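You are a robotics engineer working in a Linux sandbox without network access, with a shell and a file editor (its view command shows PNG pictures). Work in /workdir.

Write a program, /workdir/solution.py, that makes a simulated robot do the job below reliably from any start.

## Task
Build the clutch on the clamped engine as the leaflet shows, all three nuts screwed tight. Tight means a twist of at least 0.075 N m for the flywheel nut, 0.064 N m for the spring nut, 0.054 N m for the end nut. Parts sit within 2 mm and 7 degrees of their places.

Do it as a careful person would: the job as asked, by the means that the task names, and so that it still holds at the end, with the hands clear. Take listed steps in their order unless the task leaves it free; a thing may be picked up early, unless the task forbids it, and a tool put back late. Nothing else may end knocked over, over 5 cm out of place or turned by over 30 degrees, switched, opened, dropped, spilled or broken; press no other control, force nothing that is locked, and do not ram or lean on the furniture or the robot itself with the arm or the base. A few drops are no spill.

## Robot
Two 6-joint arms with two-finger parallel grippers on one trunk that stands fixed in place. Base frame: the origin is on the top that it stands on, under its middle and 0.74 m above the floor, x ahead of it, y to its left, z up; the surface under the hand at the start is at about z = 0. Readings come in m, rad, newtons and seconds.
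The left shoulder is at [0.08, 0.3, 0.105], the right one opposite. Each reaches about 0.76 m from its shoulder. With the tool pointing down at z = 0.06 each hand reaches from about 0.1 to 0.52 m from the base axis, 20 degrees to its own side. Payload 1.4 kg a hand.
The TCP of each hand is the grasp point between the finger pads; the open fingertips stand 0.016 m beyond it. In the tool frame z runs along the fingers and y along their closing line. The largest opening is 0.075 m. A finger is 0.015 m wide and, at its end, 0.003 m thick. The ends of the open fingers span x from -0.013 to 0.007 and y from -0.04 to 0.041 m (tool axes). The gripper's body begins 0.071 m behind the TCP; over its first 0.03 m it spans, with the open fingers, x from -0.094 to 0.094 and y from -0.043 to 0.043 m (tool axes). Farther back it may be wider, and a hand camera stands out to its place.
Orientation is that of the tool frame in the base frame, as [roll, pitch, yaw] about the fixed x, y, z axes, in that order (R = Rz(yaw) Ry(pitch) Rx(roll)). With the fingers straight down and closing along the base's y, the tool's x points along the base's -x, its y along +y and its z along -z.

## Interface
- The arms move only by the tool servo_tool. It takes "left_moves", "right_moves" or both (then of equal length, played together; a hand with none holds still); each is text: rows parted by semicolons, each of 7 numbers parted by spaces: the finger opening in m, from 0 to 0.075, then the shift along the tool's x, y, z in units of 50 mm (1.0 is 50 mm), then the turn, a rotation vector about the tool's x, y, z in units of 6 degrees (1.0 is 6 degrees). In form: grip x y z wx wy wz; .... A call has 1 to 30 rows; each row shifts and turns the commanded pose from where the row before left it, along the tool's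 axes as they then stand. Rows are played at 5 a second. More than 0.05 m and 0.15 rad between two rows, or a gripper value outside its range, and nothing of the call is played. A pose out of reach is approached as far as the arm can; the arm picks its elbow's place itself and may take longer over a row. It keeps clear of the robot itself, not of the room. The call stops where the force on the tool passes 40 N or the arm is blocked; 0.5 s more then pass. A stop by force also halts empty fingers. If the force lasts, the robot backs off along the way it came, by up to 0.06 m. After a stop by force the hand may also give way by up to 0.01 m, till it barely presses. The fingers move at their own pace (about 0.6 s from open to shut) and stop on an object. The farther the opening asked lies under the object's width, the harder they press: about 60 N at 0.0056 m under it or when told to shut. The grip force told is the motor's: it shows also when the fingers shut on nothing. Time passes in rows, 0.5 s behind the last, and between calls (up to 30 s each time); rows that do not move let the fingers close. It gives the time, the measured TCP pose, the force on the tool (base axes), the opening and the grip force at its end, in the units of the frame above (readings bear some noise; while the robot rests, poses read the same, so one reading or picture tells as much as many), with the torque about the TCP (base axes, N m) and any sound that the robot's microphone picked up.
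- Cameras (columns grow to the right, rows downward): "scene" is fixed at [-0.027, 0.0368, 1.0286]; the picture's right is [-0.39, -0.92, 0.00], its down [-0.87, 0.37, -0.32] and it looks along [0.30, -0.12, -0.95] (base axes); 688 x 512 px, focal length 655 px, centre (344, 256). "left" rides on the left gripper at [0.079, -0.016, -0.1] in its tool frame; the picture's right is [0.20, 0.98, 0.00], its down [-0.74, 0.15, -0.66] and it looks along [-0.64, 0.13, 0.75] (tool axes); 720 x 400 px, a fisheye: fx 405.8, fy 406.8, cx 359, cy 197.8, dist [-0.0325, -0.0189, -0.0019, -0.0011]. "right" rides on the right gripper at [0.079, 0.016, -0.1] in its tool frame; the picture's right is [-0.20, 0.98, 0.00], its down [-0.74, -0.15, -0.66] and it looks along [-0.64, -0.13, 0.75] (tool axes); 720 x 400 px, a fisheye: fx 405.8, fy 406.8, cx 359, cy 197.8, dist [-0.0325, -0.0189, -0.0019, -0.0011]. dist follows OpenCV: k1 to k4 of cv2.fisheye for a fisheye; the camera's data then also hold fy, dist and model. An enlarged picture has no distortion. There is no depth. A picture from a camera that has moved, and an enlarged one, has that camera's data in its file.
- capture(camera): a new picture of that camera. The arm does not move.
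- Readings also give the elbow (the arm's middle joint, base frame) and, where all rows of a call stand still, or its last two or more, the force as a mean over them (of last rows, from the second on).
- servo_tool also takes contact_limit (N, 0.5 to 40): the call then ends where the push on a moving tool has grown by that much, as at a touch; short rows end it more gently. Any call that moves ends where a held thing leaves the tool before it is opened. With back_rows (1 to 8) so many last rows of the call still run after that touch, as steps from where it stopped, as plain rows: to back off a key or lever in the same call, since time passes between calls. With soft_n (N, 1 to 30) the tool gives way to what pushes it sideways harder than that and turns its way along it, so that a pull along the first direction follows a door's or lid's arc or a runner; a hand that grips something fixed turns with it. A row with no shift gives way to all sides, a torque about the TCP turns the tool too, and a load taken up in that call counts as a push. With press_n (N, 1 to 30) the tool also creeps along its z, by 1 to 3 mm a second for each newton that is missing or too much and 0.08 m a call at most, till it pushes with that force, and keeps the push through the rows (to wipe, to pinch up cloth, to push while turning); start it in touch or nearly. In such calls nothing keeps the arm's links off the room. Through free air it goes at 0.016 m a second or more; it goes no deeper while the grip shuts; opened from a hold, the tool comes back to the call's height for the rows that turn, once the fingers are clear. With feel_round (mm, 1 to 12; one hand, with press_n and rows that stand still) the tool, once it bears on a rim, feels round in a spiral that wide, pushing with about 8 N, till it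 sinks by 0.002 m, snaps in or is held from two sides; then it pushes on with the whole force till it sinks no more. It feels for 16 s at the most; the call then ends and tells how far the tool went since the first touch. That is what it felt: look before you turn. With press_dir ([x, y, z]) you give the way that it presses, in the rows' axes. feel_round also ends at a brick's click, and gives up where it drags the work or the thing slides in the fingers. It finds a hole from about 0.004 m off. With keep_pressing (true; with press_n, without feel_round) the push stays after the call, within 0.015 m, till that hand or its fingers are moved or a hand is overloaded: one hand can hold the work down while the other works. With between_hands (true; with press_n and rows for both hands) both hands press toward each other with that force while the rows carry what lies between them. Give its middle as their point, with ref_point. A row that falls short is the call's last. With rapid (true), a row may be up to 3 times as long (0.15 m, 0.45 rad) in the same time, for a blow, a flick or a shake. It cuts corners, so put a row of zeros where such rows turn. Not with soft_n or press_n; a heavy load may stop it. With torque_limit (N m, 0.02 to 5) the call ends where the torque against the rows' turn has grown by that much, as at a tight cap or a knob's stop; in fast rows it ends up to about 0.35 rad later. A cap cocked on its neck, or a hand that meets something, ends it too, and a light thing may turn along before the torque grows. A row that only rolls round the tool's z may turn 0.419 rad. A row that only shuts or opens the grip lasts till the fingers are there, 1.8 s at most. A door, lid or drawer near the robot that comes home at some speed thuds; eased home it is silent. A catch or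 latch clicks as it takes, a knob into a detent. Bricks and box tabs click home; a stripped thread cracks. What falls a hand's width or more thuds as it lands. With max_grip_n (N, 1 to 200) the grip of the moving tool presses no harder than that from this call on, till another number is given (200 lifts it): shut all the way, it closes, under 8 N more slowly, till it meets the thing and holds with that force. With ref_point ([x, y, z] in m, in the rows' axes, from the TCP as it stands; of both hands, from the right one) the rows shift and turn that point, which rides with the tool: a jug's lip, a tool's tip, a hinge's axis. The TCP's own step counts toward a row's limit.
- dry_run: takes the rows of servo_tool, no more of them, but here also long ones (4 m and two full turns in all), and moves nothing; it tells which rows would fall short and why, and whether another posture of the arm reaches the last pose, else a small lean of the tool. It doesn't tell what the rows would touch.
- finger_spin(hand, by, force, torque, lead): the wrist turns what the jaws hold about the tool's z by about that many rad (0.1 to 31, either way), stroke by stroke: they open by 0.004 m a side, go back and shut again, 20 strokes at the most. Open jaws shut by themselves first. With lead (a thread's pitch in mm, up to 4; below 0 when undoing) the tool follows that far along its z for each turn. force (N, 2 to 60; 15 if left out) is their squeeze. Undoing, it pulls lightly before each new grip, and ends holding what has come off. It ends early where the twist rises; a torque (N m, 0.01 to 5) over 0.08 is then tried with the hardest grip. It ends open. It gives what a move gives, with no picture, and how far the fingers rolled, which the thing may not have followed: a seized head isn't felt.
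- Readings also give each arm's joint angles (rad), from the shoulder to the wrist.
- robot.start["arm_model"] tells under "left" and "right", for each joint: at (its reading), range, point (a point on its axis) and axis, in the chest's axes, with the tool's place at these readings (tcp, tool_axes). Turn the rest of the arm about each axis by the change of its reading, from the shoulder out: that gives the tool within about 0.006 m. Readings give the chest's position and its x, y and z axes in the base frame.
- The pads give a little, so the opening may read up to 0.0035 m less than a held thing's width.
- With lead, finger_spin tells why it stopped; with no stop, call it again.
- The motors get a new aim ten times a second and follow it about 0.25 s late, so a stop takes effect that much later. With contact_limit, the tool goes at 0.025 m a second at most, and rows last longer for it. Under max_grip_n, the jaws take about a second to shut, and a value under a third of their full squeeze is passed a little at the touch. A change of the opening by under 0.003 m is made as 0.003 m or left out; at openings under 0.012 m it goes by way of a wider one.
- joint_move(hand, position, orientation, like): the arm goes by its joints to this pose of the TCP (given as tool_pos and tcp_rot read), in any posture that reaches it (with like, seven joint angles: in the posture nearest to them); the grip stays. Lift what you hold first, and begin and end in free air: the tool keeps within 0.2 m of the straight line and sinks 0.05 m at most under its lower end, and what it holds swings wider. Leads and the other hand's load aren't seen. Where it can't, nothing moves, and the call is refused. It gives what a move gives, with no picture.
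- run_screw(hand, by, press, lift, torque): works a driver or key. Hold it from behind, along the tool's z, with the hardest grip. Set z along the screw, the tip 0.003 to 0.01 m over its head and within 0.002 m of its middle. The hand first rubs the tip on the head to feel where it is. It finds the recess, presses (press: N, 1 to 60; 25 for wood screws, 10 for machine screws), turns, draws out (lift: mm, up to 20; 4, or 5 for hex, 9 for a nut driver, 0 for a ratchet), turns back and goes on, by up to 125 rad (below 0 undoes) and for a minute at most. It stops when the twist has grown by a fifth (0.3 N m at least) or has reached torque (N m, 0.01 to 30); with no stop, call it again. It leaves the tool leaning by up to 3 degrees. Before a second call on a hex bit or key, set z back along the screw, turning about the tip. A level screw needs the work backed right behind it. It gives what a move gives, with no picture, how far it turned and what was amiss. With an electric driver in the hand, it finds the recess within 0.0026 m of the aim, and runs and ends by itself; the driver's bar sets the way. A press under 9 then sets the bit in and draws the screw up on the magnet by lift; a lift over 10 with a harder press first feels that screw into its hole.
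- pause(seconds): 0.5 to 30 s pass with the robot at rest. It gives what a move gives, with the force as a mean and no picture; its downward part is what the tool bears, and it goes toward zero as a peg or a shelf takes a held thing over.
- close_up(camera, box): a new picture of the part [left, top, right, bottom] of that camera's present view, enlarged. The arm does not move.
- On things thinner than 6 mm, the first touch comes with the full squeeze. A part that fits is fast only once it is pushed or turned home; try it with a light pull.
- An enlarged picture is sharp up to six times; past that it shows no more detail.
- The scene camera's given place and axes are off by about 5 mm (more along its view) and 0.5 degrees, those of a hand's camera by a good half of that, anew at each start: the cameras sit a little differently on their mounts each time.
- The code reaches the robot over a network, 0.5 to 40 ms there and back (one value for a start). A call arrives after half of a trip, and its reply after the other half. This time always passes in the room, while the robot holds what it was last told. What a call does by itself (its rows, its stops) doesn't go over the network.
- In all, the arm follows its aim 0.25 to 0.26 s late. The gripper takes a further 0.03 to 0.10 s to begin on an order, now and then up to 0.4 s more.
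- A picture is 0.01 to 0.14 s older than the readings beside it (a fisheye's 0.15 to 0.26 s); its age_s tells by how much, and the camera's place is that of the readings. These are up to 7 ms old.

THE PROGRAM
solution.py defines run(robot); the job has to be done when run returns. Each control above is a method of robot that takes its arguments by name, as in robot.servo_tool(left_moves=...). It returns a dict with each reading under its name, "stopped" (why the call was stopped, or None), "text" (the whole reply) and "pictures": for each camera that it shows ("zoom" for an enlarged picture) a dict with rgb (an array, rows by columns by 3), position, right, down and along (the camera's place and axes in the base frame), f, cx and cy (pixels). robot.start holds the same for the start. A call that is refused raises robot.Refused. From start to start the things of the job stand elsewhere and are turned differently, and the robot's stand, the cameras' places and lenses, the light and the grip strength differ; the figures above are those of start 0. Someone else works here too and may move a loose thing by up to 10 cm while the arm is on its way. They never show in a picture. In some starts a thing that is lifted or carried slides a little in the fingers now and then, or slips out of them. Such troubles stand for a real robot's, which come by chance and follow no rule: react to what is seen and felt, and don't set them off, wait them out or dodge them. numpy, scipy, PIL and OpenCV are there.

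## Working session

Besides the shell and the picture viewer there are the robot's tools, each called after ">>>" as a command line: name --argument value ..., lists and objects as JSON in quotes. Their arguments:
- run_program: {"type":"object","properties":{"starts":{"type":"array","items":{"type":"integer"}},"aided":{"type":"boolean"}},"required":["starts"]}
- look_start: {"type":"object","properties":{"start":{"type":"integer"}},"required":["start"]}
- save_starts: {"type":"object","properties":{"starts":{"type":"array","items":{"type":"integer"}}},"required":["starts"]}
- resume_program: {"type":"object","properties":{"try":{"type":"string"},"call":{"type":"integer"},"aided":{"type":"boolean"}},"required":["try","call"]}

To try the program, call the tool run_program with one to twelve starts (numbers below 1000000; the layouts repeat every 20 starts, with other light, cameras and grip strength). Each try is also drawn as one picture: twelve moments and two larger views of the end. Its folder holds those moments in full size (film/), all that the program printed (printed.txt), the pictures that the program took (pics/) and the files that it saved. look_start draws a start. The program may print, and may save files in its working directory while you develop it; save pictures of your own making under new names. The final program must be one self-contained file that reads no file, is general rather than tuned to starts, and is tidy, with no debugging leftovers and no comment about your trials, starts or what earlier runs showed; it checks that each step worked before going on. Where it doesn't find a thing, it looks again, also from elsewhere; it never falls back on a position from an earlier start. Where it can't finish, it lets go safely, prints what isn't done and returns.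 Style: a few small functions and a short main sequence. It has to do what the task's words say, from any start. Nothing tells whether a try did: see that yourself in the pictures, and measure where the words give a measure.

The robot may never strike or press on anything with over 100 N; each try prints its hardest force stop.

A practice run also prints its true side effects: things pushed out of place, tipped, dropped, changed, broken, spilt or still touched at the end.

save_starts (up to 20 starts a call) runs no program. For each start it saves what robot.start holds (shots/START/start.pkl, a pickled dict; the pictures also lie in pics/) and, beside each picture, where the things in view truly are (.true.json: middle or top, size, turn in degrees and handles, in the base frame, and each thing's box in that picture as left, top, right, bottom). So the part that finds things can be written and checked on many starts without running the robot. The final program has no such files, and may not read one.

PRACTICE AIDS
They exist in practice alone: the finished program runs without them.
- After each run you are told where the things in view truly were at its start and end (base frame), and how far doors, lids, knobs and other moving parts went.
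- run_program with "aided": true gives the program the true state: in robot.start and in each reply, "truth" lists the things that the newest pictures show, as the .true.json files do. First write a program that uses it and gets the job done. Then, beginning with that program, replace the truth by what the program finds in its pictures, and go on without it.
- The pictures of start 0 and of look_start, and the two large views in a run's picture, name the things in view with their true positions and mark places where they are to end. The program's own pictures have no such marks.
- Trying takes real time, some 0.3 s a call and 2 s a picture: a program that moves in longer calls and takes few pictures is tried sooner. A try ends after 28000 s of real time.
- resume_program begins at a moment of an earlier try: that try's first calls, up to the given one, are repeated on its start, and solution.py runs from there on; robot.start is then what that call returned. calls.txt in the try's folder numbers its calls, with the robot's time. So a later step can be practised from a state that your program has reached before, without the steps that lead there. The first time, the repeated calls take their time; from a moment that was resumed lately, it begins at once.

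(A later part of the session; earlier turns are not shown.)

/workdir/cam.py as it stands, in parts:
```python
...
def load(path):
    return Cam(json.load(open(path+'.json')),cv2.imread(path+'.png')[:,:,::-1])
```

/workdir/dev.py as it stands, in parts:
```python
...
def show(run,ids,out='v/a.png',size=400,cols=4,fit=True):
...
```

```bash
cd /workdir && cat exp/base2.py exp/base3.py
```

```text
import pickle, time
np.set_printoptions(precision=2,suppress=True,linewidth=200)
LOG=open('log.txt','w')
def log(*a): print(*a,file=LOG,flush=True)
NP=[0]
def keep(arm,v,**meta):
    NP[0]+=1
    d=dict(rgb=v.rgb,position=v.pose[:3,3],right=v.pose[:3,0],down=v.pose[:3,1],along=v.pose[:3,2],f=v.focal[0],fy=v.focal[1],cx=v.centre[0],cy=v.centre[1],hand=arm.pose,w=arm.width,q=arm.q,**meta)
    if v.dist is not None: d.update(dist=v.dist,model='fisheye')
    pickle.dump(d,open(f'pic{NP[0]:03d}.pkl','wb')); return v
def room(E):
    T=upright([*E,0]); I=np.eye(4)
    return [block(I,[-500,-900,-500],[900,900,28]),block(T,[-900,-900,-100],[900,-360,900]),column(T,15,0,85),column(T,4,0,146),block(T,[-17,-30,0],[72,30,78]),
            block(pose([E[0]+0.14,0,0],turn(EY*0.55)),[0,-900,-100],[500,900,500]),column(I,48,0,90),column(I,28,0,900)]
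def calibrate_on_engine(A,E,obs):
    T=upright([*E,0]); sh=engine_shape(); az=np.arctan2(E[1]+0.3,E[0]-0.06)
    for yaw,lean,d,z in [(az,0.2,0.06,0.175),(az+1.2,0.0,0.07,0.15),(az-1.2,0.0,0.07,0.15),(az,0.45,0.07,0.14)]:
        H=leaning_hand([*(E-d*np.array([np.cos(yaw),np.sin(yaw)])),z],yaw,lean)
        try: A.travel(H,obs)
        except Trouble as e: log('skip',e); continue
        v=A.look(apply(T,[[0,0,0.145],[0.06,0.06,0],[-0.04,-0.06,0],[0.06,-0.06,0],[-0.04,0.06,0]]),0.01)
        dbt=A.doubt(); piv=inverse(T)@A.pose
        U,q=fit_pose(v,sh,T,dbt,search=v.focal[0]*np.linalg.norm(dbt[:3])*2/0.25+8,pivot=piv,covers=A.covers(),reach=12)
        for _ in range(2): U,q=fit_pose(v,sh,U,dbt,pivot=piv,covers=A.covers())
        seen=T@inverse(U)@A.pose
        log('engine',q,untwist(inverse(A.pose)@seen)/np.r_[[MM]*3,[DEG]*3],dbt/np.r_[[MM]*3,[DEG]*3])
        if q>0.72: A.learn(seen)
U6=np.r_[[MM]*3,[DEG]*3]
def calibrate_mount(A):
    v=A.look(apply(A.pose,[[0,0.045,0.02],[0,-0.045,0.02],[0,0.05,-0.04],[0,-0.05,-0.04]]),0.01); v.pose=A.mount
    sh=finger_shape(A.width); d=np.r_[2.5*MM,2.5*MM,4*MM,[0.25*DEG]*3]
    U,q=fit_pose(v,sh,np.eye(4),d,search=35,reach=12,pivot=A.mount)
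    U,q=fit_pose(v,sh,U,d,reach=5,pivot=inverse(U)@A.mount)
    log('mount',q,untwist(inverse(A.mount)@U@A.mount)/U6)
    A.mount=inverse(U)@A.mount
def see_engine(A,T,covers=(),covered=NOSE,slack=1.0):
    sh=engine_shape(covered)
    v=A.look(apply(T,[[0,0,0.145],[0.06,0.06,0],[-0.04,-0.06,0],[0.06,-0.06,0],[-0.04,0.06,0]]),0.01)
    dbt=A.doubt()*slack; piv=inverse(T)@A.pose; cov=A.covers()+list(covers)
    U,q=fit_pose(v,sh,T,dbt,search=v.focal[0]*np.linalg.norm(dbt[:3])*2/0.25+8,pivot=piv,covers=cov,reach=12)
    U,q=fit_pose(v,sh,U,dbt,pivot=piv,covers=cov)
    return T@inverse(U)@A.pose,q,v
def true_engine(t,s=None):
    return np.array(t['long coil spring']['centre'][:2])-[0.377,0.288]+[0.2855,-0.081]
import os
class Count:
    def __init__(s,r,n=0): s._r=r; s.n=n; s.start=s.first=r.start; s.Refused=r.Refused; s.truth={}; s.note(r.start)
    def note(s,rep):
        for x in rep.get('truth',[]) or []: s.truth[x['name']]=x
    def __getattr__(s,k):
        f=getattr(s._r,k)
        def g(**kw):
            s.n+=1; rep=f(**kw); s.note(rep); return rep
        return g
def save_state(A,W,tag):
    r=A.robot; pickle.dump(({k:v for k,v in A.__dict__.items() if k not in('robot','chain','lens')},W,r.n,r.truth,NP[0],r.first),open(f'state_{tag}.pkl','wb')); log('STATE',tag,'call',r.n)
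def load_state(robot,path):
    d,W,n,tr,NP[0],first=pickle.load(open(path,'rb')); r=Count(robot,n); r.start=r.first=first; A=Arm(r,'right'); A.__dict__.update(d); r.truth={**tr,**r.truth}; return A,W
def fixed_room(E):
    T=upright([*E,0]); I=np.eye(4)
    return [block(I,[-500,-900,-500],[900,900,0]),block(T,[-900,-900,-100],[900,-360,900]),column(T,15,0,56),column(T,12,0,84),column(T,3,0,145),block(T,[-17,-30,0],[-2,30,58]),
            block(T,[0,-24,0],[72,24,62]),block(T,[8,-17,0],[28,17,78]),block(T,[-40,-58,0],[62,58,8]),
            block(pose([E[0]+0.14,0,0],turn(EY*0.55)),[0,-900,-100],[500,900,500]),column(I,46,0,90),column(I,26,0,900)]
def obstacles(W,but=None,high=False):
    o=fixed_room(W['E'][:2,3])
    for p in PARTS:
        if p is not but and p.name in W['at']: T=W['at'][p.name]; o.append(column(T,p.radius/MM,-8 if 0.015<T[2,3]<0.03 else 0,p.height/MM))
    if high: o.append(block(np.eye(4),[-500,-900,-500],[900,900,22]))
    return o
def grasp(part,yaw,lean,tips=None):
    return leaning_hand(EZ*(part.tips if tips is None else tips),yaw,lean)@pose([-2*MM*min(1,lean/0.3),0,-FINGERTIP])
def fit_part(A,part,guess,doubt,search,covers=(),turns=(0,),pic=None,save=None):
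    v=pic or A.look(apply(guess,[[0,0,0],[0,0,part.height]]),part.radius+search+2*MM)
    px=search*v.focal[0]/np.linalg.norm(guess[:3,3]-v.pose[:3,3]); cov=A.covers()+list(covers); piv=pose(EZ*part.height/2)
    U,q=max((fit_pose(v,part.shape,guess@upright([0,0,0],a),doubt,px,cov,12,piv) for a in turns),key=lambda f:f[1])
    U,q=fit_pose(v,part.shape,U,doubt,0,cov,6,piv)
    if save: keep(A,v,name=part.name,what=save,fit=U,quality=q)
    return U,q
def place_options(A,W,part,G,seat_yaw=0):
    obs=obstacles(W,part); out=[]
    for a in (np.arange(0,2*np.pi-1e-6,part.period)+seat_yaw if part.period and part not in(FLYWHEEL,FLYWHEEL_NUT,BELL) else np.arange(0,2*np.pi,15*DEG)):
        qs=[A.posture(W['E']@upright(EZ*z,a)@G) for z in (TIP*MM+7*MM,part.seat+3*MM)]
        sl=min(A.chain.slack(q) for q in qs)
        if sl>0.06 and A.gaps(qs,[o for o in obs],opening=part.girth+0.012,load=np.zeros((0,4))).min()>-0.5*MM:
            out.append((0.3*abs(qs[0][5])+max(0,0.25-sl)*4,a))
    return sorted(out)
def choose_grasp(A,W,part,P,seat_yaw=0,leans=(0,10,20,30,40)):
    obs=obstacles(W,part); best=None
    for lean in np.array(leans)*DEG:
        if best and best[0]<2*lean: break
        for yaw in np.arange(0,2*np.pi,15*DEG):
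            G=grasp(part,yaw,lean); qs=[A.posture(pose(EZ*z)@P@G) for z in (0,0.03)]; sl=min(A.chain.slack(q) for q in qs)
            if sl<0.06: continue
            gap=A.gaps(qs,obs[1:],opening=part.girth+0.014).min()
            if gap<2*MM: continue
            cost=2*lean+0.2*abs(qs[0][5])+max(0,0.2-sl)*4+max(0,0.01-gap)*50
            if best and cost>best[0]: continue
            pl=place_options(A,W,part,G,seat_yaw)
            if pl and(best is None or cost+pl[0][0]<best[0]): best=(cost+pl[0][0],G,yaw,lean)
    if best is None: raise Trouble('no grasp')
    log(part.name,'grasp yaw/lean',best[2]/DEG,best[3]/DEG); return best[1]
def servo(A,T,tol=0.6*MM,n=4):
    A.glide(T)
    for _ in range(n):
        A.nudge(T)
        if np.linalg.norm(A.pose[:3,3]-T[:3,3])<tol: break
LOOSE=np.r_[[3*MM]*2,1.5*MM,0.01,0.01,0.1]
def pick(A,W,part,G,force=25):
    P=W['at'][part.name]; A.opening=min(0.075,part.girth+0.016); LOOSE=np.r_[[3*MM]*2,1.5*MM,0.01,0.01,0.1] if P[2,2]>0.9 else np.r_[[2*MM]*3,0.06,0.06,0.02]
    A.travel(pose(EZ*0.03)@P@G,obstacles(W)); A.grip(A.opening)
    U,q=fit_part(A,part,P,LOOSE,6*MM,save='above'); log('  above',round(q,2),untwist(inverse(P)@U)/U6)
    P=U; A.glide(pose(EZ*0.008)@P@G); A.nudge(pose(EZ*0.008)@P@G)
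    U,q=fit_part(A,part,P,LOOSE,2*MM,save='near'); log('  near',round(q,2),untwist(inverse(P)@U)/U6); P=U
    servo(A,P@G); log('  at',untwist(inverse(P@G)@A.pose)/U6)
    A.grip(0,max_grip_n=force); A.grip(0); log('  width',A.width,A.reply['right_finger_force'],A.force)
    held=inverse(A.pose)@P; A.glide(pose(EZ*0.03)@A.pose,step=6*MM)
    del W['at'][part.name]; A.load=load_balls(part,held)
    return in_hand(A,part,held)
def in_hand(A,part,held):
    U,q=fit_part(A,part,A.pose@held,np.r_[[1.5*MM]*3,0.04,0.04,0.05],3*MM,save='held'); new=inverse(A.pose)@U
    log('  held',round(q,2),'moved',untwist(inverse(held)@new)/U6,'y',round(apply(new,[0,0,part.height/2])[1]/MM,2),'axis y',round(new[1,2]/DEG,2)); return new
def on_engine(W): return [(p.shape,W['at'][p.name]) for p in PARTS if p.name in W['at'] and W['at'][p.name][2,3]>0.07]
def fix_on_engine(A,W,covers=()):
    top=max([NOSE]+[(W['at'][p.name][2,3]+p.height)/MM for p in PARTS if p.name in W['at'] and W['at'][p.name][2,3]>0.07])
    seen,q,v=see_engine(A,W['E'],list(covers)+on_engine(W),top)
    log('  engine',round(q,2),untwist(inverse(A.pose)@seen)/U6)
    if q>0.7: A.correction=seen@inverse(A.pose)@A.correction
    return v
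def over_shaft(A,W,part,held,seat_yaw=0,gap=4*MM):
    a=place_options(A,W,part,inverse(held),seat_yaw)[0][1]; S=W['E']@upright(EZ*(TIP*MM+gap),a)
    A.travel(pose(EZ*3*MM)@S@inverse(held),obstacles(W,high=True),10*MM); A.nudge(S@inverse(held))
    held=in_hand(A,part,held)
    for k in range(5):
        v=fix_on_engine(A,W,[(part.shape,A.pose@held)]); e=untwist(inverse(S)@A.pose@held); log('  off',e/U6)
        if np.hypot(*e[:2])<0.4*MM: break
        A.nudge(S@inverse(held))
    keep(A,v,name=part.name,what='over')
    return S,held
def lower(A,W,part,held,S,zs,limit=10):
    for z in zs:
        T=S.copy(); T[2,3]=z; why=A.glide(T@inverse(held),step=3*MM,contact_limit=limit)
        e=untwist(inverse(T)@A.pose@held); log('  lower to',round(z/MM,1),why,e/U6,'F',A.force,A.reply['text'].split('\n')[0][:100] if why else '')
        if why: return why
def release(A,W,part,S,rise=0.065):
    A.grip(part.girth+0.010); A.load=np.zeros((0,4)); T=S.copy(); T[2,3]=part.seat
    U,q=fit_part(A,part,T,np.r_[[1*MM]*2,3*MM,0.03,0.03,0.1],4*MM,on_engine(W),save='placed'); log('  placed',round(q,2),untwist(inverse(W['E'])@U)/U6,A.robot.truth.get(part.name))
    W['at'][part.name]=T; return U
def leave(A,W):
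    H=A.pose; back=unit(H[:3,0]*[1,1,0]); A.glide(pose(EZ*0.004)@H); A.grip(0.05)
    A.glide(pose(EZ*0.02+back*0.0)@H); A.correction=np.eye(4)
def begin(robot):
    A=Arm(Count(robot),'right'); A.take(A.robot.pause(seconds=0.5)); A.command=A.reading
    t=A.robot.truth; E=true_engine(t); W=dict(E=upright([*E,0]),at={})
    for p in PARTS:
        if p.name in t and p is not FLYWHEEL_NUT: x=t[p.name]; W['at'][p.name]=upright([*x['centre'][:2],x['foot_top_z'][0]],x['yaw']*DEG)
    calibrate_mount(A); calibrate_on_engine(A,E,room(E)); return A,W
def load_balls(part,held):
    a=np.arange(8)*np.pi/4; r=min(3*MM,part.height/2)
    P=np.array([[(part.radius-r)*np.cos(x)*k,(part.radius-r)*np.sin(x)*k,z] for x in a for k,z in((1,r),(0.6,part.height-r))]+[[0,0,r]])
    return np.c_[apply(held,P),np.full(len(P),r)]
def brief(t): return ' | '.join(l for l in t.split('\n') if not l.startswith(('left_','chest','right_elbow')))
def learn_engine(A,W,covers=()):
    A.correction=np.eye(4); top=max([NOSE]+[(W['at'][p.name][2,3]+p.height)/MM for p in PARTS if p.name in W['at'] and W['at'][p.name][2,3]>0.07])
    seen,q,v=see_engine(A,W['E'],list(covers)+on_engine(W),top,2.0)
    log('  learn',round(q,2),untwist(inverse(A.pose)@seen)/U6)
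    if q>0.7: A.learn(seen)
def sweep(A,W,part,z,a0,a1,lean,dz=0,**opt):
    n=int(abs(a1-a0)/0.125)+1; q=A.q; path=[]
    for k in range(1,n+1):
        q=A.posture(W['E']@upright(EZ*(z+dz*k/n))@grasp(part,a0+(a1-a0)*k/n,lean),q); path.append(A.chain.forward(q))
    return A.play(path,**opt)
def add_trays(W):
    W['trays']=[]
    for a,b in ((COLLET,END_NUT),(SHOE,SPRING_NUT)):
        d=W['at'][b.name][:3,3]-W['at'][a.name][:3,3] if W['at'][a.name][2,3]<0.05 else EX
        W['trays'].append(upright([*W['at'][b.name][:2,3],0],np.arctan2(d[1],d[0]))@pose([0,-0.026,0]))
_obst=obstacles
def obstacles(W,but=None,high=False):
    o=_obst(W,but,high)
    for T in W.get('trays',[]):
        o.append(block(T,[-78,-55,0],[78,55,9]))
        for x in(-50,0,50):
            for y in(-26,26):
                P=T@pose([x*MM,y*MM,0])
                if but is None or but.name not in W['at'] or np.linalg.norm((P-W['at'][but.name])[:2,3])>0.008: o.append(column(P,6,0,24))
    return o
def side_grasp(P,lean):
    u=P[2,:3]; yaw=np.arctan2(u[1],u[0])+(np.pi if lean>0 else 0); room=lean-np.sign(lean)*94*DEG
    return leaning_hand(EZ*10*MM,yaw,lean)@pose([-2*MM*np.clip(room/0.4,-1,1),0,-FINGERTIP+2*MM])
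def fit_lying(A,c,headings,save='lying'):
    part=FLYWHEEL_NUT; v=A.look(c,0.02)
    best=max((fit_part(A,part,pose(c,turn(EZ*y)@turn(EY*94*DEG)@turn(EZ*r))@pose([0,0,-0.009]),np.r_[[2*MM]*3,0.12,0.12,0.2],5*MM,pic=v) for y in headings for r in (0,30*DEG)),key=lambda f:f[1])
    keep(A,v,name=part.name,what=save,fit=best[0],quality=best[1]); return best
def free_spots(W):
    g=np.array([[x,y,0.02] for x in np.arange(0.15,0.42,0.015) for y in np.arange(-0.45,0.1,0.015)])
    c=clearance(obstacles(W,FLYWHEEL_NUT)[1:],g[:,None]*[1,1,0.2],np.zeros(1)); r=np.hypot(g[:,0]-0.06,g[:,1]+0.3)
    s=np.minimum(c,0.06)-0.1*np.abs(r-0.3); out=[]
    for i in np.argsort(-s):
        if c[i]>0.03 and all(np.linalg.norm(g[i]-o)>0.04 for o in out): out.append(g[i])
    return [o*[1,1,0] for o in out[:8]]
def reachable(A,H,obs,opening,need=3*MM):
    qs=[A.posture(pose(EZ*z)@H) for z in (0,0.03)]; sl=min(A.chain.slack(q) for q in qs)
    if sl<0.08: return False
    none=np.zeros((0,4)); 
    return A.gaps(qs,obs[1:],opening=opening,load=none).min()>2*MM and A.gaps(qs,[block(np.eye(4),[-900,-900,-100],[900,900,0])],opening=opening,load=none).min()>-0.5*MM
def stand_pose(spot,yaw,G):
    lean=np.arctan2(np.hypot(*G[:2,2]),-G[2,2]); side=1 if G[2,0]<0 else -1; most=47*DEG if side>0 else 35*DEG
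    tilt=max(lean-most,0); R=turn(EZ*yaw)@turn(G[:3,1]*tilt*-side*-1)
    if (R@G[:3,2])[2]>(G[:3,2])[2]+1e-6: R=turn(EZ*yaw)@turn(G[:3,1]*tilt*-side)
    return pose(spot+EZ*7*MM*np.sin(tilt),R),tilt
def side_grasps(A,P,obs,rooms):
    for room,side in rooms:
        G=side_grasp(P,(room+side*94)*DEG)
        if reachable(A,P@G,obs,0.028): yield room,G
STEEP=[(-32,1),(44,-1),(-28,1),(40,-1)]
def stand_nut(A,W):
    part=FLYWHEEL_NUT; P=W['at'][part.name]; obs=obstacles(W,part)
    if not list(side_grasps(A,P,obs,STEEP)):
        room,G=next(side_grasps(A,P,obs,[(r,s) for r in (0,10,-10,20,-20,30) for s in(1,-1)])); log('move with',room)
        held=pick(A,W,part,G,15); G=inverse(held); best=None
        for spot in free_spots(W):
            for yaw in np.arange(0,2*np.pi,15*DEG):
                S=upright(spot,yaw)@pose(-apply(P,[0,0,0.009])+EZ*0.0064)@P
                if reachable(A,S@G,obstacles(W),0.028):
                    for r,G2 in side_grasps(A,S,obstacles(W),STEEP[:2]):
                        sl=min(A.chain.slack(A.posture(S@g)) for g in (G,G2))
                        if best is None or sl>best[0]: best=(sl,S)
            if best and best[0]>0.25: break
        S=best[1]; log('lay at',best[0],S[:3,3],S[:3,2]); put(A,W,part,held,S)
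        P,q=fit_lying(A,apply(S,[0,0,0.009]),np.arctan2(S[1,2],S[0,2])+np.array([-0.3,0,0.3])); log('lying',q,P[:3,3]*1000,P[:3,2]); W['at'][part.name]=P
    room,G=next(side_grasps(A,P,obstacles(W,part),STEEP))
    log('stand with',room); held=pick(A,W,part,G,15); G=inverse(held)
    for spot in free_spots(W):
        az=np.arctan2(spot[1]+0.3,spot[0]-0.06); opts=[]
        for yaw in np.arange(0,2*np.pi,15*DEG):
            S,tilt=stand_pose(spot,yaw,G)
            if reachable(A,S@G,obstacles(W),0.028): opts.append((-A.chain.slack(A.posture(S@G)),yaw))
        if opts: break
    S,tilt=stand_pose(spot,min(opts)[1],G); log('spot',spot,'tilt',tilt/DEG)
    put(A,W,part,held,S)
    U,q=fit_part(A,part,upright(spot),LOOSE,8*MM,turns=np.arange(4)*15*DEG,save='stood'); log('stood',q,untwist(U)/U6,A.robot.truth[part.name]); W['at'][part.name]=upright([*U[:2,3],0],heading(U))
def put(A,W,part,held,S):
    G=inverse(held); A.travel(pose(EZ*0.025)@S@G,obstacles(W)); in_hand(A,part,held); A.glide(pose(EZ*0.004)@S@G); A.nudge(pose(EZ*0.003)@S@G); A.glide(pose(-EZ*0.003)@S@G,step=2*MM,rest=2)
    log('down',untwist(inverse(S)@A.pose@held)/U6,A.force); in_hand(A,part,held); A.glide(S@G); A.grip(0.028); A.load=np.zeros((0,4)); A.command=A.reading
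    A.glide(pose(EZ*0.03)@A.pose)
def screw(A,W,part,z,n,force=20,lean=0,span=1.7):
    az=np.arctan2(W['E'][1,3]+0.3,W['E'][0,3]-0.06); a0,a1=az+span,az-span; A.correction=np.eye(4); op=part.girth+0.010
    A.opening=op; A.travel(W['E']@upright(EZ*(z+0.004))@grasp(part,a0,lean),fixed_room(W['E'][:2,3]),2*MM); A.nudge(W['E']@upright(EZ*z)@grasp(part,a0,lean)); learn_engine(A,W)
    U=W['E']@upright(EZ*z); last=None
    for k in range(n):
        A.nudge(W['E']@upright(EZ*z)@grasp(part,a0,lean)); A.grip(0,max_grip_n=force); A.grip(0); w=A.width
        why=sweep(A,W,part,z,a0,a1,lean,-0.0005); e=untwist(inverse(W['E']@upright(EZ*z)@grasp(part,a1,lean))@A.pose)/U6; tq=A.reply['right_torque'][2]; snd=[l for l in A.reply['text'].split('\n') if 'sound' in l or 'heard' in l]
        A.grip(op); sweep(A,W,part,z,a1,a0,lean)
        U,q=fit_part(A,part,U,np.r_[[1*MM]*2,1*MM,0.01,0.01,0.1],3*MM,on_engine(W),save='screw' if k%5==0 else None); t=A.robot.truth[part.name]; l=untwist(inverse(W['E'])@U)/U6
        log(k,why,w,'lag',e[5].round(2),'tz',tq,snd,'| fit',round(q,2),l[:3],t['yaw'],t['foot_top_z'],'fly',A.robot.truth['blue flywheel']['yaw']); z=t['foot_top_z'][0]
        if last is not None and abs(t['yaw']-last)<3: break
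        last=t['yaw']
    W['at'][part.name]=W['E']@upright(EZ*z,t['yaw']*DEG)
```

```bash
cd /workdir && cat exp/e13.py exp/e12.py dev.py mont.py; cat runs/021_start0/log.txt | tail -90
```

```text
def run(robot):
    A,W=load_state(robot,'/workdir/runs/020_start0/state_fnut_tight.pkl'); T=A.robot.truth
    W['at'][FLYWHEEL.name]=W['E']@upright(EZ*0.0859,-112*DEG)
    for part in PARTS[3:]:
        sy=T['blue flywheel']['yaw']*DEG if part in(PLATE,SHOE) else T[BELL.name]['yaw']*DEG
        G=choose_grasp(A,W,part,W['at'][part.name],sy); held=pick(A,W,part,G)
        S,held=over_shaft(A,W,part,held,sy)
        if part in(PLATE,SHOE,LARGE_PINION,SMALL_PINION):
            z=0.105 if part in(PLATE,SHOE) else 0.139
            lower(A,W,part,held,S,[z]); S[2,3]=z
            for k in range(4):
                A.nudge(S@inverse(held)); fix_on_engine(A,W,[(part.shape,A.pose@held)]); e=untwist(inverse(S)@A.pose@held); log('  off',e/U6)
                if np.hypot(*e[:2])<0.4*MM: break
            lower(A,W,part,held,S,[part.seat+0.004,part.seat-0.003])
        else: lower(A,W,part,held,S,[0.142,0.135,part.seat+0.004,part.seat-0.003] if part is not END_NUT else [0.142,0.138])
        U=release(A,W,part,S); W['at'][part.name]=W['E']@upright(EZ*T[part.name]['foot_top_z'][0],T[part.name]['yaw']*DEG)
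        if part in(SPRING_NUT,END_NUT):
            del W['at'][part.name]; save_state(A,W,'loose_'+part.name.split()[0])
            screw(A,W,part,T[part.name]['foot_top_z'][0],20,30,0 if part is SPRING_NUT else 0.1)
        leave(A,W); save_state(A,W,part.name.replace(' ','_'))
def run(robot):
    A,W=load_state(robot,'/workdir/runs/013_start0/state_flywheel.pkl'); add_trays(W)
    part=FLYWHEEL_NUT; c=np.array(A.robot.truth[part.name]['centre'])
    A.travel(leaning_hand(c+[-0.02,0.01,0.045],-0.4,0.1),obstacles(W))
    P,q=fit_lying(A,c,np.array([-125,-115,-105])*DEG); log('lying',q,P[:3,3]*1000,P[:3,2]); W['at'][part.name]=P
    stand_nut(A,W); save_state(A,W,'stood')
    G=choose_grasp(A,W,part,W['at'][part.name]); held=pick(A,W,part,G)
    S,held=over_shaft(A,W,part,held)
    lower(A,W,part,held,S,[0.142,0.12,0.1,0.095])
    U=release(A,W,part,S); del W['at'][part.name]; save_state(A,W,'fnut')
    screw(A,W,part,A.robot.truth[part.name]['foot_top_z'][0],20,40); leave(A,W); save_state(A,W,'fnut_tight')
import pickle,glob,json,sys,time
for _f in ['geo','view','kin','shapes','arm']: exec(open(f'/workdir/src/{_f}.py').read())
np.set_printoptions(precision=2,suppress=True,linewidth=200)
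from mont import mont
from scipy.optimize import least_squares
def loadpic(path):
    d=pickle.load(open(path,'rb')); v=View(d); v.meta=d; return v
def overlay(view,items,scale=1,covers=(),im=None):
    if im is None:
        im=view.rgb[:,:,::-1].copy()
        if scale!=1: im=cv2.resize(im,None,fx=scale,fy=scale,interpolation=cv2.INTER_CUBIC)
    for k,(shape,T) in enumerate(items):
        P,t,_=visible_edges(view,shape,T,covers)
        for u in view.project(apply(T,P)):
            u=(u+0.5)*scale-0.5
            cv2.circle(im,tuple(int(round(x*16)) for x in u),14,[(0,0,255),(0,255,255),(255,0,255),(0,255,0)][k%4],-1,cv2.LINE_AA,4)
    return im
def calibrate(make,par,free,obs,doubt,iters=4,reach=(8,5,3,3),sig=3.0,covers=lambda i:()):
    """obs: list of [views, T]; views share T. Fit shape parameters and poses."""
    par=dict(par); par0=dict(par)
    for it in range(iters):
        Shape._n=[]; Shape._i=None
        shape=make(**par); counts=list(Shape._n)
        M=[]
        for i,(views,T) in enumerate(obs):
            for v in views:
                P,t,keep=visible_edges(v,shape,T,covers(i))
                if len(P)<5: continue
                uv,n=edge_normals(v,T,P,t); off,st=edge_peaks(v,uv,n,reach[it])
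                sc=st*np.exp(-0.5*(off/(reach[it]*0.6))**2); b=sc.argmax(1); a=np.arange(len(b)); ok=sc[a,b]>0.1
                M.append((i,v,keep[ok],(uv+n*off[a,b][:,None])[ok],n[ok],np.sqrt(st[a,b][ok])))
        def res(x):
            p=dict(par); p.update(zip(free,x[:len(free)]))
            Shape._n=counts; Shape._i=0
            sh=make(**p); Shape._i=None
            out=[(x[:len(free)]-[par0[k] for k in free])/sig,x[len(free):]*0.3]
            for i,v,keep,uv,n,w in M:
                T=obs[i][1]@twist(x[len(free)+6*i:][:6]*doubt)
                P=sh.edges(apply(inverse(T),v.pose[:3,3]))[0][keep]
                out.append(((v.project(apply(T,P))-uv)*n).sum(1)*w)
            return np.concatenate(out)
        r=least_squares(res,np.r_[[par[k] for k in free],np.zeros(6*len(obs))],loss='cauchy',f_scale=max(0.5,reach[it]/5),max_nfev=12,bounds=(np.r_[[par0[k]-sig for k in free],np.full(6*len(obs),-9.)],np.r_[[par0[k]+sig for k in free],np.full(6*len(obs),9.)]))
        par.update(zip(free,r.x[:len(free)]))
        for i in range(len(obs)): obs[i][1]=obs[i][1]@twist(r.x[len(free)+6*i:][:6]*doubt)
        print('median res',np.median(np.abs(r.fun)).round(3),len(r.fun))
    print(', '.join(f'{k}={par[k]:.2f}' for k in free))
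    return par
Shape._n=[]; Shape._i=None
_cnt=Shape._count
def _count(self,length):
    if Shape._i is None:
        n=_cnt(self,length); Shape._n.append(n); return n
    Shape._i+=1; return Shape._n[Shape._i-1]
Shape._count=_count
def start(s): return pickle.load(open(f'/workdir/shots/{s}/start.pkl','rb'))
def truth(s):
    d={}
    for c in ['scene','right','left']:
        for t in json.load(open(f'/workdir/shots/{s%20}/pics/000_{c}.true.json'))['things']: d[t['name']]=t
    return d
def engine_xy(s):
    t=truth(s)
    for n,p in {'long coil spring':[0.377,0.288],'short coil spring':[0.329,0.288],'spring cup':[0.377,0.388],'thin spring collar':[0.329,0.338]}.items():
        if n in t: return np.array(t[n]['centre'][:2])-p+[0.2875,-0.0875]
def show(run,ids,out='v/a.png',size=400,cols=4,fit=True):
    import os
    d=sorted(glob.glob(f'/workdir/runs/{run}*'))[-1]; ims=[]
    if ids is None: ids=[int(f[-7:-4]) for f in sorted(glob.glob(d+'/pic[0-9]*.pkl'))]
    for i in ids:
        v=loadpic(f'{d}/pic{i:03d}.pkl'); m=v.meta; v.rgb=(255*(v.rgb/255.)**0.75).astype(np.uint8); items=[]
        if fit and m.get('fit') is not None: items=[([p for p in PARTS if p.name==m['name']][0].shape,m['fit'])]
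        im=overlay(v,items,covers=[(Fingers(m['w']),m['hand'])]); im=cv2.resize(im,(size,size*im.shape[0]//im.shape[1]),interpolation=cv2.INTER_AREA)
        cv2.putText(im,f"{i} {m.get('name','')[-12:]} {m.get('what','')} {m.get('quality',0):.2f}",(3,14),0,0.5,(0,255,255),1); ims.append(im)
    mont(ims,out,cols)
class Fake:
    def __init__(s): s.start={}; s.Refused=Exception
import sys,cv2,numpy as np
def mont(files,out,cols=2,scale=1.0,label=True):
    ims=[]
    for f in files:
        im=cv2.imread(f) if isinstance(f,str) else f.copy()
        if scale!=1: im=cv2.resize(im,None,fx=scale,fy=scale,interpolation=cv2.INTER_AREA if scale<1 else cv2.INTER_CUBIC)
        if label and isinstance(f,str): cv2.putText(im,f.split('/')[-1][:-4],(3,14),0,0.5,(0,255,255),1)
        ims.append(im)
    h=max(i.shape[0] for i in ims); w=max(i.shape[1] for i in ims)
    ims=[cv2.copyMakeBorder(i,0,h-i.shape[0],0,w-i.shape[1],0) for i in ims]
    while len(ims)%cols: ims.append(np.zeros_like(ims[0]))
    cv2.imwrite(out,np.vstack([np.hstack(ims[i:i+cols]) for i in range(0,len(ims),cols)]))
if __name__=='__main__':
    mont(sys.argv[4:],sys.argv[1],int(sys.argv[2]),float(sys.argv[3]))
  off [-0.76 -1.04 -0.44  0.1  -0.   -0.27]
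  engine 0.91 [ 0.13 -0.86 -0.27  0.06  0.06  0.1 ]
  off [-0.95  0.42 -0.21  0.27  0.16 -0.25]
  engine 0.88 [-0.17  0.63  0.36 -0.03  0.01 -0.03]
  off [ 1.38  0.93  0.03 -0.12 -0.11  0.15]
  lower to 98.0 None [-0.01  0.56  4.13 -0.31 -0.25  0.25] F [-2.3 -1.3  0.3] 
  lower to 91.0 None [-0.13  0.54 10.78 -0.6  -0.88  0.21] F [-0.3  0.3  7.2] 
  placed 0.84 [ 0.7  -0.3  93.96 -0.17 -0.15 68.26] {'name': 'pressure plate', 'centre': [0.336, -0.13, 0.095], 'size': [0.027, 0.027, 0.003], 'yaw': 68.0, 'tilt': 0, 'foot_top_z': [0.094, 0.097]}
STATE pressure_plate call 305
yellow clutch shoe grasp yaw/lean 330.0 10.0
  above 0.95 [ 0.2  -1.92  0.14  0.04  0.19  0.07]
  near 0.94 [-0.09  0.38 -0.54 -0.05 -0.12  0.09]
  at [-0.22  0.1   0.04 -0.04 -0.06  0.08]
  width 0.0264 23.1 [ 1.04  0.07 -0.04]
  held 0.81 moved [ 0.6   0.35 -0.03 -1.05  0.01  0.37] y 0.19 axis y 1.13
  held 0.83 moved [-0.41  0.37  0.63  0.35  0.03  0.08] y 0.3 axis y 0.85
  engine 0.88 [ 1.05 -0.54  0.23  0.03  0.04  0.12]
  off [-1.77  0.86 -1.29  0.46  0.16 -0.13]
  engine 0.87 [-0.06 -0.01 -0.03  0.03  0.02 -0.03]
  off [-1.29  1.09 -0.86  0.42  0.15  0.18]
  engine 0.91 [-0.12  0.17 -0.47 -0.09  0.01  0.02]
  off [ 0.83 -0.25  1.41 -0.26 -0.17  0.04]
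  engine 0.91 [ 0.11  0.29  0.36  0.06 -0.06 -0.12]
  off [ 0.5  -0.04  0.36 -0.31 -0.09  0.03]
  engine 0.92 [-0.05  0.73 -0.18 -0.05  0.08 -0.11]
  off [ 0.11  0.68  0.36 -0.05  0.05  0.17]
  lower to 105.0 None [ 0.51  0.4  -1.41  0.36  0.2   0.1 ] F [2.  0.4 0.4] 
  engine 0.88 [-0.46 -0.51 -0.09  0.05 -0.07  0.14]
  off [ 0.24 -0.25 -1.83  0.18  0.29 -0.08]
  lower to 101.0 None [ 0.45  0.08  0.74 -0.02 -0.05 -0.07] F [1.4 1.5 0.6] 
  lower to 94.0 None [ 0.37 -0.65  3.23 -0.27 -0.24 -0.2 ] F [0.3 0.6 2.6] 
  placed 0.83 [ 0.76  0.97 96.95  0.12 -0.49 68.87] {'name': 'yellow clutch shoe', 'centre': [0.336, -0.13, 0.099], 'size': [0.027, 0.027, 0.005], 'yaw': 68.0, 'tilt': 0, 'foot_top_z': [0.097, 0.102]}
STATE yellow_clutch_shoe call 342
clutch spring grasp yaw/lean 135.0 10.0
  above 0.52 [-2.46  3.2  -2.6  -0.65 -1.64 -0.67]
  near 0.47 [ 0.25  1.41  0.88 -0.33 -0.77  0.12]
  at [ 0.2   0.39 -2.06 -0.19  0.17 -0.23]
  width 0.0166 21.8 [-1.79 -2.53  2.74]
  held 0.46 moved [-1.75  0.05 -0.96 -2.14 -0.18 -0.01] y -0.08 axis y -1.01
  held 0.44 moved [-0.69  0.61 -0.78 -0.34  1.11  0.  ] y -0.11 axis y -2.03
  engine 0.88 [ 0.89  0.75 -0.35 -0.07  0.08 -0.11]
  off [-0.41  0.14 -5.15 -0.13  0.06  0.01]
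  engine 0.91 [ 0.03  0.22 -0.02  0.05  0.05 -0.09]
  off [-0.37  0.47  0.07 -0.01  0.1   0.09]
  engine 0.89 [ 0.   -0.93  0.23  0.03 -0.08  0.18]
  off [ 0.35  0.5  -0.01  0.02 -0.12 -0.12]
  engine 0.89 [ 0.02  0.14 -0.09 -0.03  0.04  0.04]
  off [ 0.75 -0.14 -1.04 -0.03 -0.12 -0.16]
  engine 0.91 [ 0.04 -0.4  -0.23  0.05  0.01  0.  ]
  off [-0.3   0.51  1.38  0.14  0.16 -0.03]
  lower to 142.0 None [ 0.52 -1.79 -1.76 -0.41 -0.41  0.25] F [3.3 1.1 3. ] 
  lower to 135.0 None [ 0.77 -0.88  4.34  0.22  0.24  0.14] F [2.2 1.  6.2] 
  lower to 106.0 stopped in row 10 (right hand): the force on the tool changed by as much as was asked; the commanded pose now lies on the row's line, as far along as the tool got [ 0.82 -1.61 25.11  1.87  2.03  0.3 ] F [-0.2 -1.7  0.6] t: 645.6
  placed 0.26 [  -1.01    2.16  103.45   -3.86   -0.29 -104.98] {'name': 'clutch spring', 'centre': [0.104, -0.209, 0.009], 'size': [0.018, 0.018, 0.011], 'yaw': -4.0, 'tilt': 90, 'foot_top_z': [-0.003, 0.021]}
STATE clutch_spring call 380
spring nut grasp yaw/lean 105.0 10.0
  above 0.72 [ 2.02  2.23 -1.16 -0.23 -0.24 -0.  ]
  near 0.81 [-0.42 -0.63  0.21  0.04 -0.12  0.01]
  at [ 0.24  0.45  0.25 -0.11  0.14  0.05]
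  width 0.0189 19.8 [ 0.09 -0.13  0.27]
  held 0.93 moved [-0.42 -0.66  0.37  0.2   0.04  0.  ] y 0.2 axis y 0.13
  held 0.94 moved [-0.05  0.1  -0.16  0.06  0.35 -0.  ] y 0.2 axis y -0.2
  engine 0.87 [ 0.82  0.78 -0.02 -0.    0.09 -0.17]
  off [ 0.41 -1.93 -0.03 -0.03  0.21  0.09]
  engine 0.89 [ 0.17 -0.44 -0.12  0.01 -0.01  0.1 ]
  off [-0.38  0.45  0.64  0.09  0.24 -0.01]
  engine 0.89 [-0.07 -0.16 -0.08 -0.    0.01  0.03]
  off [0.25 0.2  0.46 0.01 0.06 0.16]
  lower to 142.0 None [ 0.17  0.45 -0.74 -0.21 -0.    0.15] F [2.2 0.5 1.1] 
  lower to 135.0 None [ 0.51  0.78 -0.96 -0.07 -0.08  0.02] F [1.3 0.9 1. ] 
  lower to 117.0 None [-0.36  0.45  0.78  0.02  0.05  0.04] F [-0.7 -1.3  0.7] 
  lower to 110.0 stopped in row 3 (right hand): the force on the tool changed by as much as was asked; the commanded pose now lies on the row's line, as far along as the tool got [-0.26  0.35  7.73  0.67  0.23  0.05] F [-1.8 -1.1 -2.4] t: 689.5
  placed 0.85 [  0.26   0.2  117.69  -0.28  -0.26 -74.99] {'name': 'spring nut', 'centre': [0.335, -0.13, 0.122], 'size': [0.02, 0.02, 0.008], 'yaw': -75.0, 'tilt': 0, 'foot_top_z': [0.118, 0.126]}
STATE loose_spring call 409
  learn 0.8 [ 0.71  0.01  0.1   0.03  0.06 -0.08]
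0 None 0.0187 lag -0.67 tz 0.08 [] | fit 0.71 [ -1.48   1.62 116.95] 91.0 [0.118, 0.126] fly -112.0
1 None 0.0189 lag -0.57 tz 0.04 [] | fit 0.68 [ -0.5    2.08 117.2 ] -101.0 [0.117, 0.125] fly -112.0
2 None 0.0189 lag -0.56 tz 0.09 [] | fit 0.69 [ -1.1    1.34 116.57] 64.0 [0.117, 0.125] fly -112.0
3 None 0.0186 lag -0.62 tz 0.05 [] | fit 0.73 [  0.38   0.62 115.82] -129.0 [0.117, 0.125] fly -112.0
4 None 0.0187 lag -0.78 tz 0.08 [] | fit 0.7 [ -0.66   1.42 115.92] 38.0 [0.116, 0.124] fly -112.0
5 None 0.0189 lag -0.44 tz 0.08 [] | fit 0.67 [ -0.79   1.33 115.14] -157.0 [0.116, 0.124] fly -112.0
6 None 0.0187 lag -0.62 tz 0.08 [] | fit 0.68 [ -0.6    1.17 114.95] 10.0 [0.115, 0.123] fly -112.0
7 None 0.0186 lag -0.68 tz 0.04 [] | fit 0.71 [ -0.6    0.69 114.55] 176.0 [0.115, 0.123] fly -112.0
8 None 0.0189 lag -0.86 tz 0.09 [] | fit 0.69 [ -0.92   0.51 114.33] -17.0 [0.114, 0.122] fly -112.0
9 None 0.0187 lag -0.55 tz 0.06 [] | fit 0.69 [ -0.71   1.34 113.64] 148.0 [0.114, 0.122] fly -112.0
10 None 0.0186 lag -0.56 tz 0.08 [] | fit 0.69 [ -0.61   1.41 113.69] -46.0 [0.113, 0.121] fly -112.0
11 None 0.0189 lag -1.75 tz 0.25 [] | fit 0.74 [  0.14   0.15 113.22] -75.0 [0.113, 0.121] fly -112.0
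12 None 0.0187 lag -1.71 tz 0.29 [] | fit 0.72 [ -0.76   1.14 113.23] -75.0 [0.113, 0.121] fly -112.0
STATE spring_nut call 506
two-speed clutch bell grasp yaw/lean 315.0 10.0
```

```bash
cd /workdir && cat > /tmp/a.py <<'E'
from dev import *
for f in sorted(glob.glob('runs/021_start0/pic[0-9]*.pkl')):
    d=pickle.load(open(f,'rb')); print(f[-7:-4],d.get('name'),d.get('what'),end=' | ')
E
./py /tmp/a.py; ls runs/021_start0 runs/021_start0/film; ls start0/pics
```

```text
035 pressure plate above | 036 pressure plate near | 037 pressure plate held | 038 pressure plate held | 039 pressure plate over | 040 pressure plate placed | 041 yellow clutch shoe above | 042 yellow clutch shoe near | 043 yellow clutch shoe held | 044 yellow clutch shoe held | 045 yellow clutch shoe over | 046 yellow clutch shoe placed | 047 clutch spring above | 048 clutch spring near | 049 clutch spring held | 050 clutch spring held | 051 clutch spring over | 052 clutch spring placed | 053 spring nut above | 054 spring nut near | 055 spring nut held | 056 spring nut held | 057 spring nut over | 058 spring nut placed | 059 spring nut screw | 060 spring nut screw | 061 spring nut screw | runs/021_start0:
calls.txt
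film
film.png
log.txt
pic035.pkl
pic036.pkl
pic037.pkl
pic038.pkl
pic039.pkl
pic040.pkl
pic041.pkl
pic042.pkl
pic043.pkl
pic044.pkl
pic045.pkl
pic046.pkl
pic047.pkl
pic048.pkl
pic049.pkl
pic050.pkl
pic051.pkl
pic052.pkl
pic053.pkl
pic054.pkl
pic055.pkl
pic056.pkl
pic057.pkl
pic058.pkl
pic059.pkl
pic060.pkl
pic061.pkl
pics
printed.txt
solution.py
state_clutch_spring.pkl
state_loose_spring.pkl
state_pressure_plate.pkl
state_spring_nut.pkl
state_yellow_clutch_shoe.pkl

runs/021_start0/film:
00_112s.png
01_132s.png
02_169s.png
03_204s.png
04_255s.png
05_306s.png
06_380s.png
07_451s.png
08_561s.png
09_659s.png
10_816s.png
11_935s.png
000_left.json
000_left.png
000_right.json
000_right.png
000_scene.json
000_scene.png
```

View /workdir/start0/pics/000_scene.png

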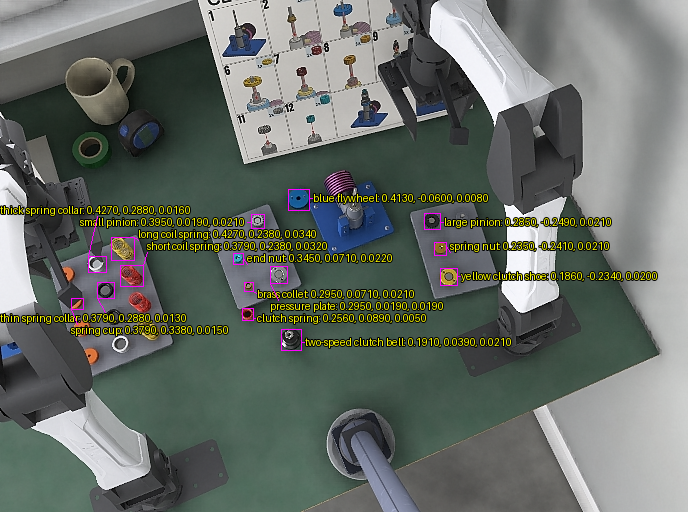

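```bash
cd /workdir && ./py -c "
from dev import *
show('021',[47,48,49,50,51,52],size=480,cols=3,fit=False)"
```

```text
(no output)
```

View /workdir/v/a.png

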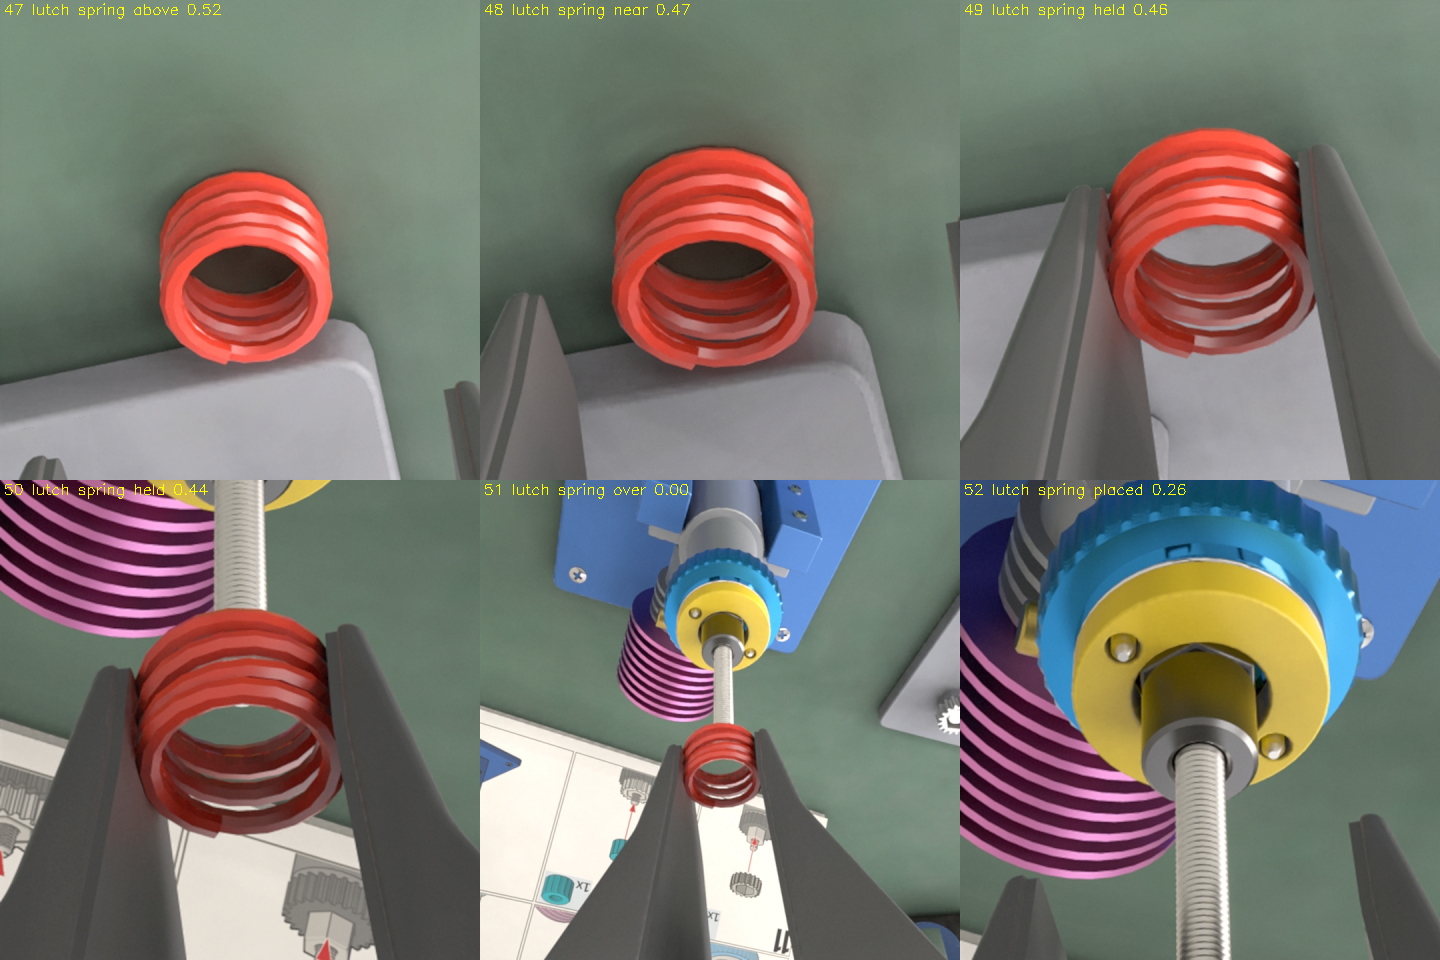

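```bash
cd /workdir && cat exp/cal_parts.py | head -70; cat > /tmp/a.py <<'E'
from dev import *
for r in ('009_start12','009_start7'):
  for f in sorted(glob.glob(f'runs/{r}/pic[0-9]*.pkl')):
    d=pickle.load(open(f,'rb'))
    if 'spring'==d.get('name','')[-6:]: print(f,[ (k,d[k]) for k in d if k in('name','what','truth')])
E
./py /tmp/a.py
```

```text
from dev import *
def ngon(n,r,phase=0): a=phase+np.arange(n)*2*np.pi/n; return r*np.c_[np.cos(a),np.sin(a)]
def at(x,y=0): return pose([x*MM,y*MM,0])
def collet(r=7,hf=1.8,r0=5.5,r1=4.6,h=8,b=3.3):
    s=Shape(0.5); s.drum(r,0,r,hf); s.drum(r0,hf,r1,h,b,rims=(False,True)); s.rim(b,h); return s
def disc(r=13.5,h=3,b=7.1,px=10,pr=1.9):
    s=Shape(0.7); s.drum(r,0,r,h,b); s.rim(b,h)
    for k in(-1,1): s.rim(pr,h,at(k*px))
    return s
def nut(r=7.5,h=10,b=3.0,rb=7.5):
    s=Shape(0.5); s.drum(rb,0,r,h,b); s.rim(b,h); return s
def fly(r=18,h=8,b=3.8,px=10,pr=1,ph=16):
    s=Shape(0.8); s.drum(r,0,r,h,b); s.rim(b,h); s.spacing=0.4
    for k in(-1,1): s.drum(pr,h+0.5,pr,ph,frame=at(k*px),rims=(False,False))
    return s
def prism(s,r,z0,z1,bore=0):
    c=ngon(6,r); s.polygon(c,z1,trim=0.4); s.polygon(c,z0,trim=0.4)
    for x,y in c: s.line([x,y,z0+0.3],[x,y,z1-0.3])
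    s.round_solid(r*0.87,z0,r*0.87,z1,bore)
def bell(r0=16,z0=10,r1=13,z1=13,z2=26,r2=11.5,z3=28,hr=6.4,h=42,b=2.9):
    s=Shape(0.8); s.drum(r0,0,r0,z0); s.round_solid(r0,z0,r1,z1); s.drum(r1,z1,r1,z2); s.drum(r1,z2,r2,z3,rims=(False,True))
    s.spacing=0.5; prism(s,hr,z3,h); s.rim(b,h); return s
def fnut(hr=6.93,hh=7,r=5.8,h=18,b=2.7,z1=17.5):
    s=Shape(0.5); prism(s,hr,0,hh); s.drum(r,hh,r,z1,rims=(False,True)); s.rim(b,h); s.rim(b,0); return s
def pinion(n=20,r=10.5,root=8.3,h=7,hr=6.9,w0=0.3,w1=0.13,ph=0):
    s=Shape(0.6); s.polygon(ngon(6,hr),h,trim=0.4); s.round_solid(root,0,root,h,hr*0.87)
    p=2*np.pi/n
    for k in range(n):
        for sd in(-1,1):
            a0=(k+ph+sd*w0)*p; a1=(k+ph+sd*w1)*p
            s.line([root*np.cos(a0),root*np.sin(a0),h],[r*np.cos(a1),r*np.sin(a1),h])
    return s
import inspect
MODELS={'brass collet':(collet,{}),'pressure plate':(disc,{}),'yellow clutch shoe':(disc,dict(h=5)),'end nut':(nut,{}),'spring nut':(nut,dict(r=10,rb=10,h=8)),
 'blue flywheel':(fly,{}),'two-speed clutch bell':(bell,{}),'flywheel nut':(fnut,{}),'small pinion':(pinion,{}),'large pinion':(pinion,dict(n=24,r=12.5,root=10.3))}
def defaults(name):
    f,o=MODELS[name]; d={k:p.default for k,p in inspect.signature(f).parameters.items()}; d.update(o); return f,d
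pics=[loadpic(f) for f in sorted(glob.glob('runs/009_start*/pic*.pkl'))]
def first(v,sh,name):
    t=v.meta['truth']; c=np.array(t['centre'])+[0.002,-0.0065,0]; h=t['size'][2] if name!='flywheel nut' else 0.018
    best=(None,-1)
    per={'pressure plate':180,'yellow clutch shoe':180,'blue flywheel':180,'two-speed clutch bell':60,'small pinion':60,'large pinion':60}.get(name)
    if name=='flywheel nut':
        for yaw in range(0,360,15):
            for roll in (0,30):
                T=pose(c,turn(EZ*yaw*DEG)@turn(EY*94*DEG)@turn(EZ*roll*DEG))@pose([0,0,-0.009])
                U,q=fit_pose(v,sh,T,np.r_[[1.5*MM]*3,0.15,0.15,0.15],search=50,pivot=pose([0,0,0.009]),reach=14)
                if q>best[1]: best=(U,q)
        return best
    for yaw in (np.arange(0,per,4) if per else [0]):
        T=upright(c-[0,0,h/2],yaw*DEG)
        U,q=fit_pose(v,sh,T,np.r_[[2*MM]*2,1*MM,0.005,0.005,0.05],search=80,reach=10)
        if q>best[1]: best=(U,q)
    return best
if __name__=='__main__':
    ims=[]
    for name in sys.argv[1:]:
        name=[n for n in MODELS if name in n][0]
        f,par=defaults(name); vs=[v for v in pics if v.meta['name']==name]
        sh=f(**par); obs=[]
        for v in vs:
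            U,q=first(v,sh,name); obs.append([[v],U]); print(name,round(q,2),U[:3,3]*1000,np.degrees(heading(U)).round(1),v.meta['truth']['yaw'])
        free=[k for k in par if k not in('n',)]
        par=calibrate(f,par,free,obs,np.r_[[1*MM]*3,0.003,0.003,0.05] if name!='flywheel nut' else np.r_[[1*MM]*3,.1,.1,.1],iters=5,reach=(14,10,6,4,3),sig=2.0)
        for (v,),U in obs[:4]:
            im=overlay(v,[(f(**par),U)]); c=v.project(apply(U,[0,0,0.005 if 'bell' not in name else 0.02])).astype(int); hw=300 if name in('blue flywheel','two-speed clutch bell') else 200
            c=np.clip(c,hw,720-hw); ims.append(cv2.resize(im[c[1]-hw:c[1]+hw,c[0]-hw:c[0]+hw],(400,400),interpolation=cv2.INTER_AREA))
    mont(ims,'v/a.png',4)
```

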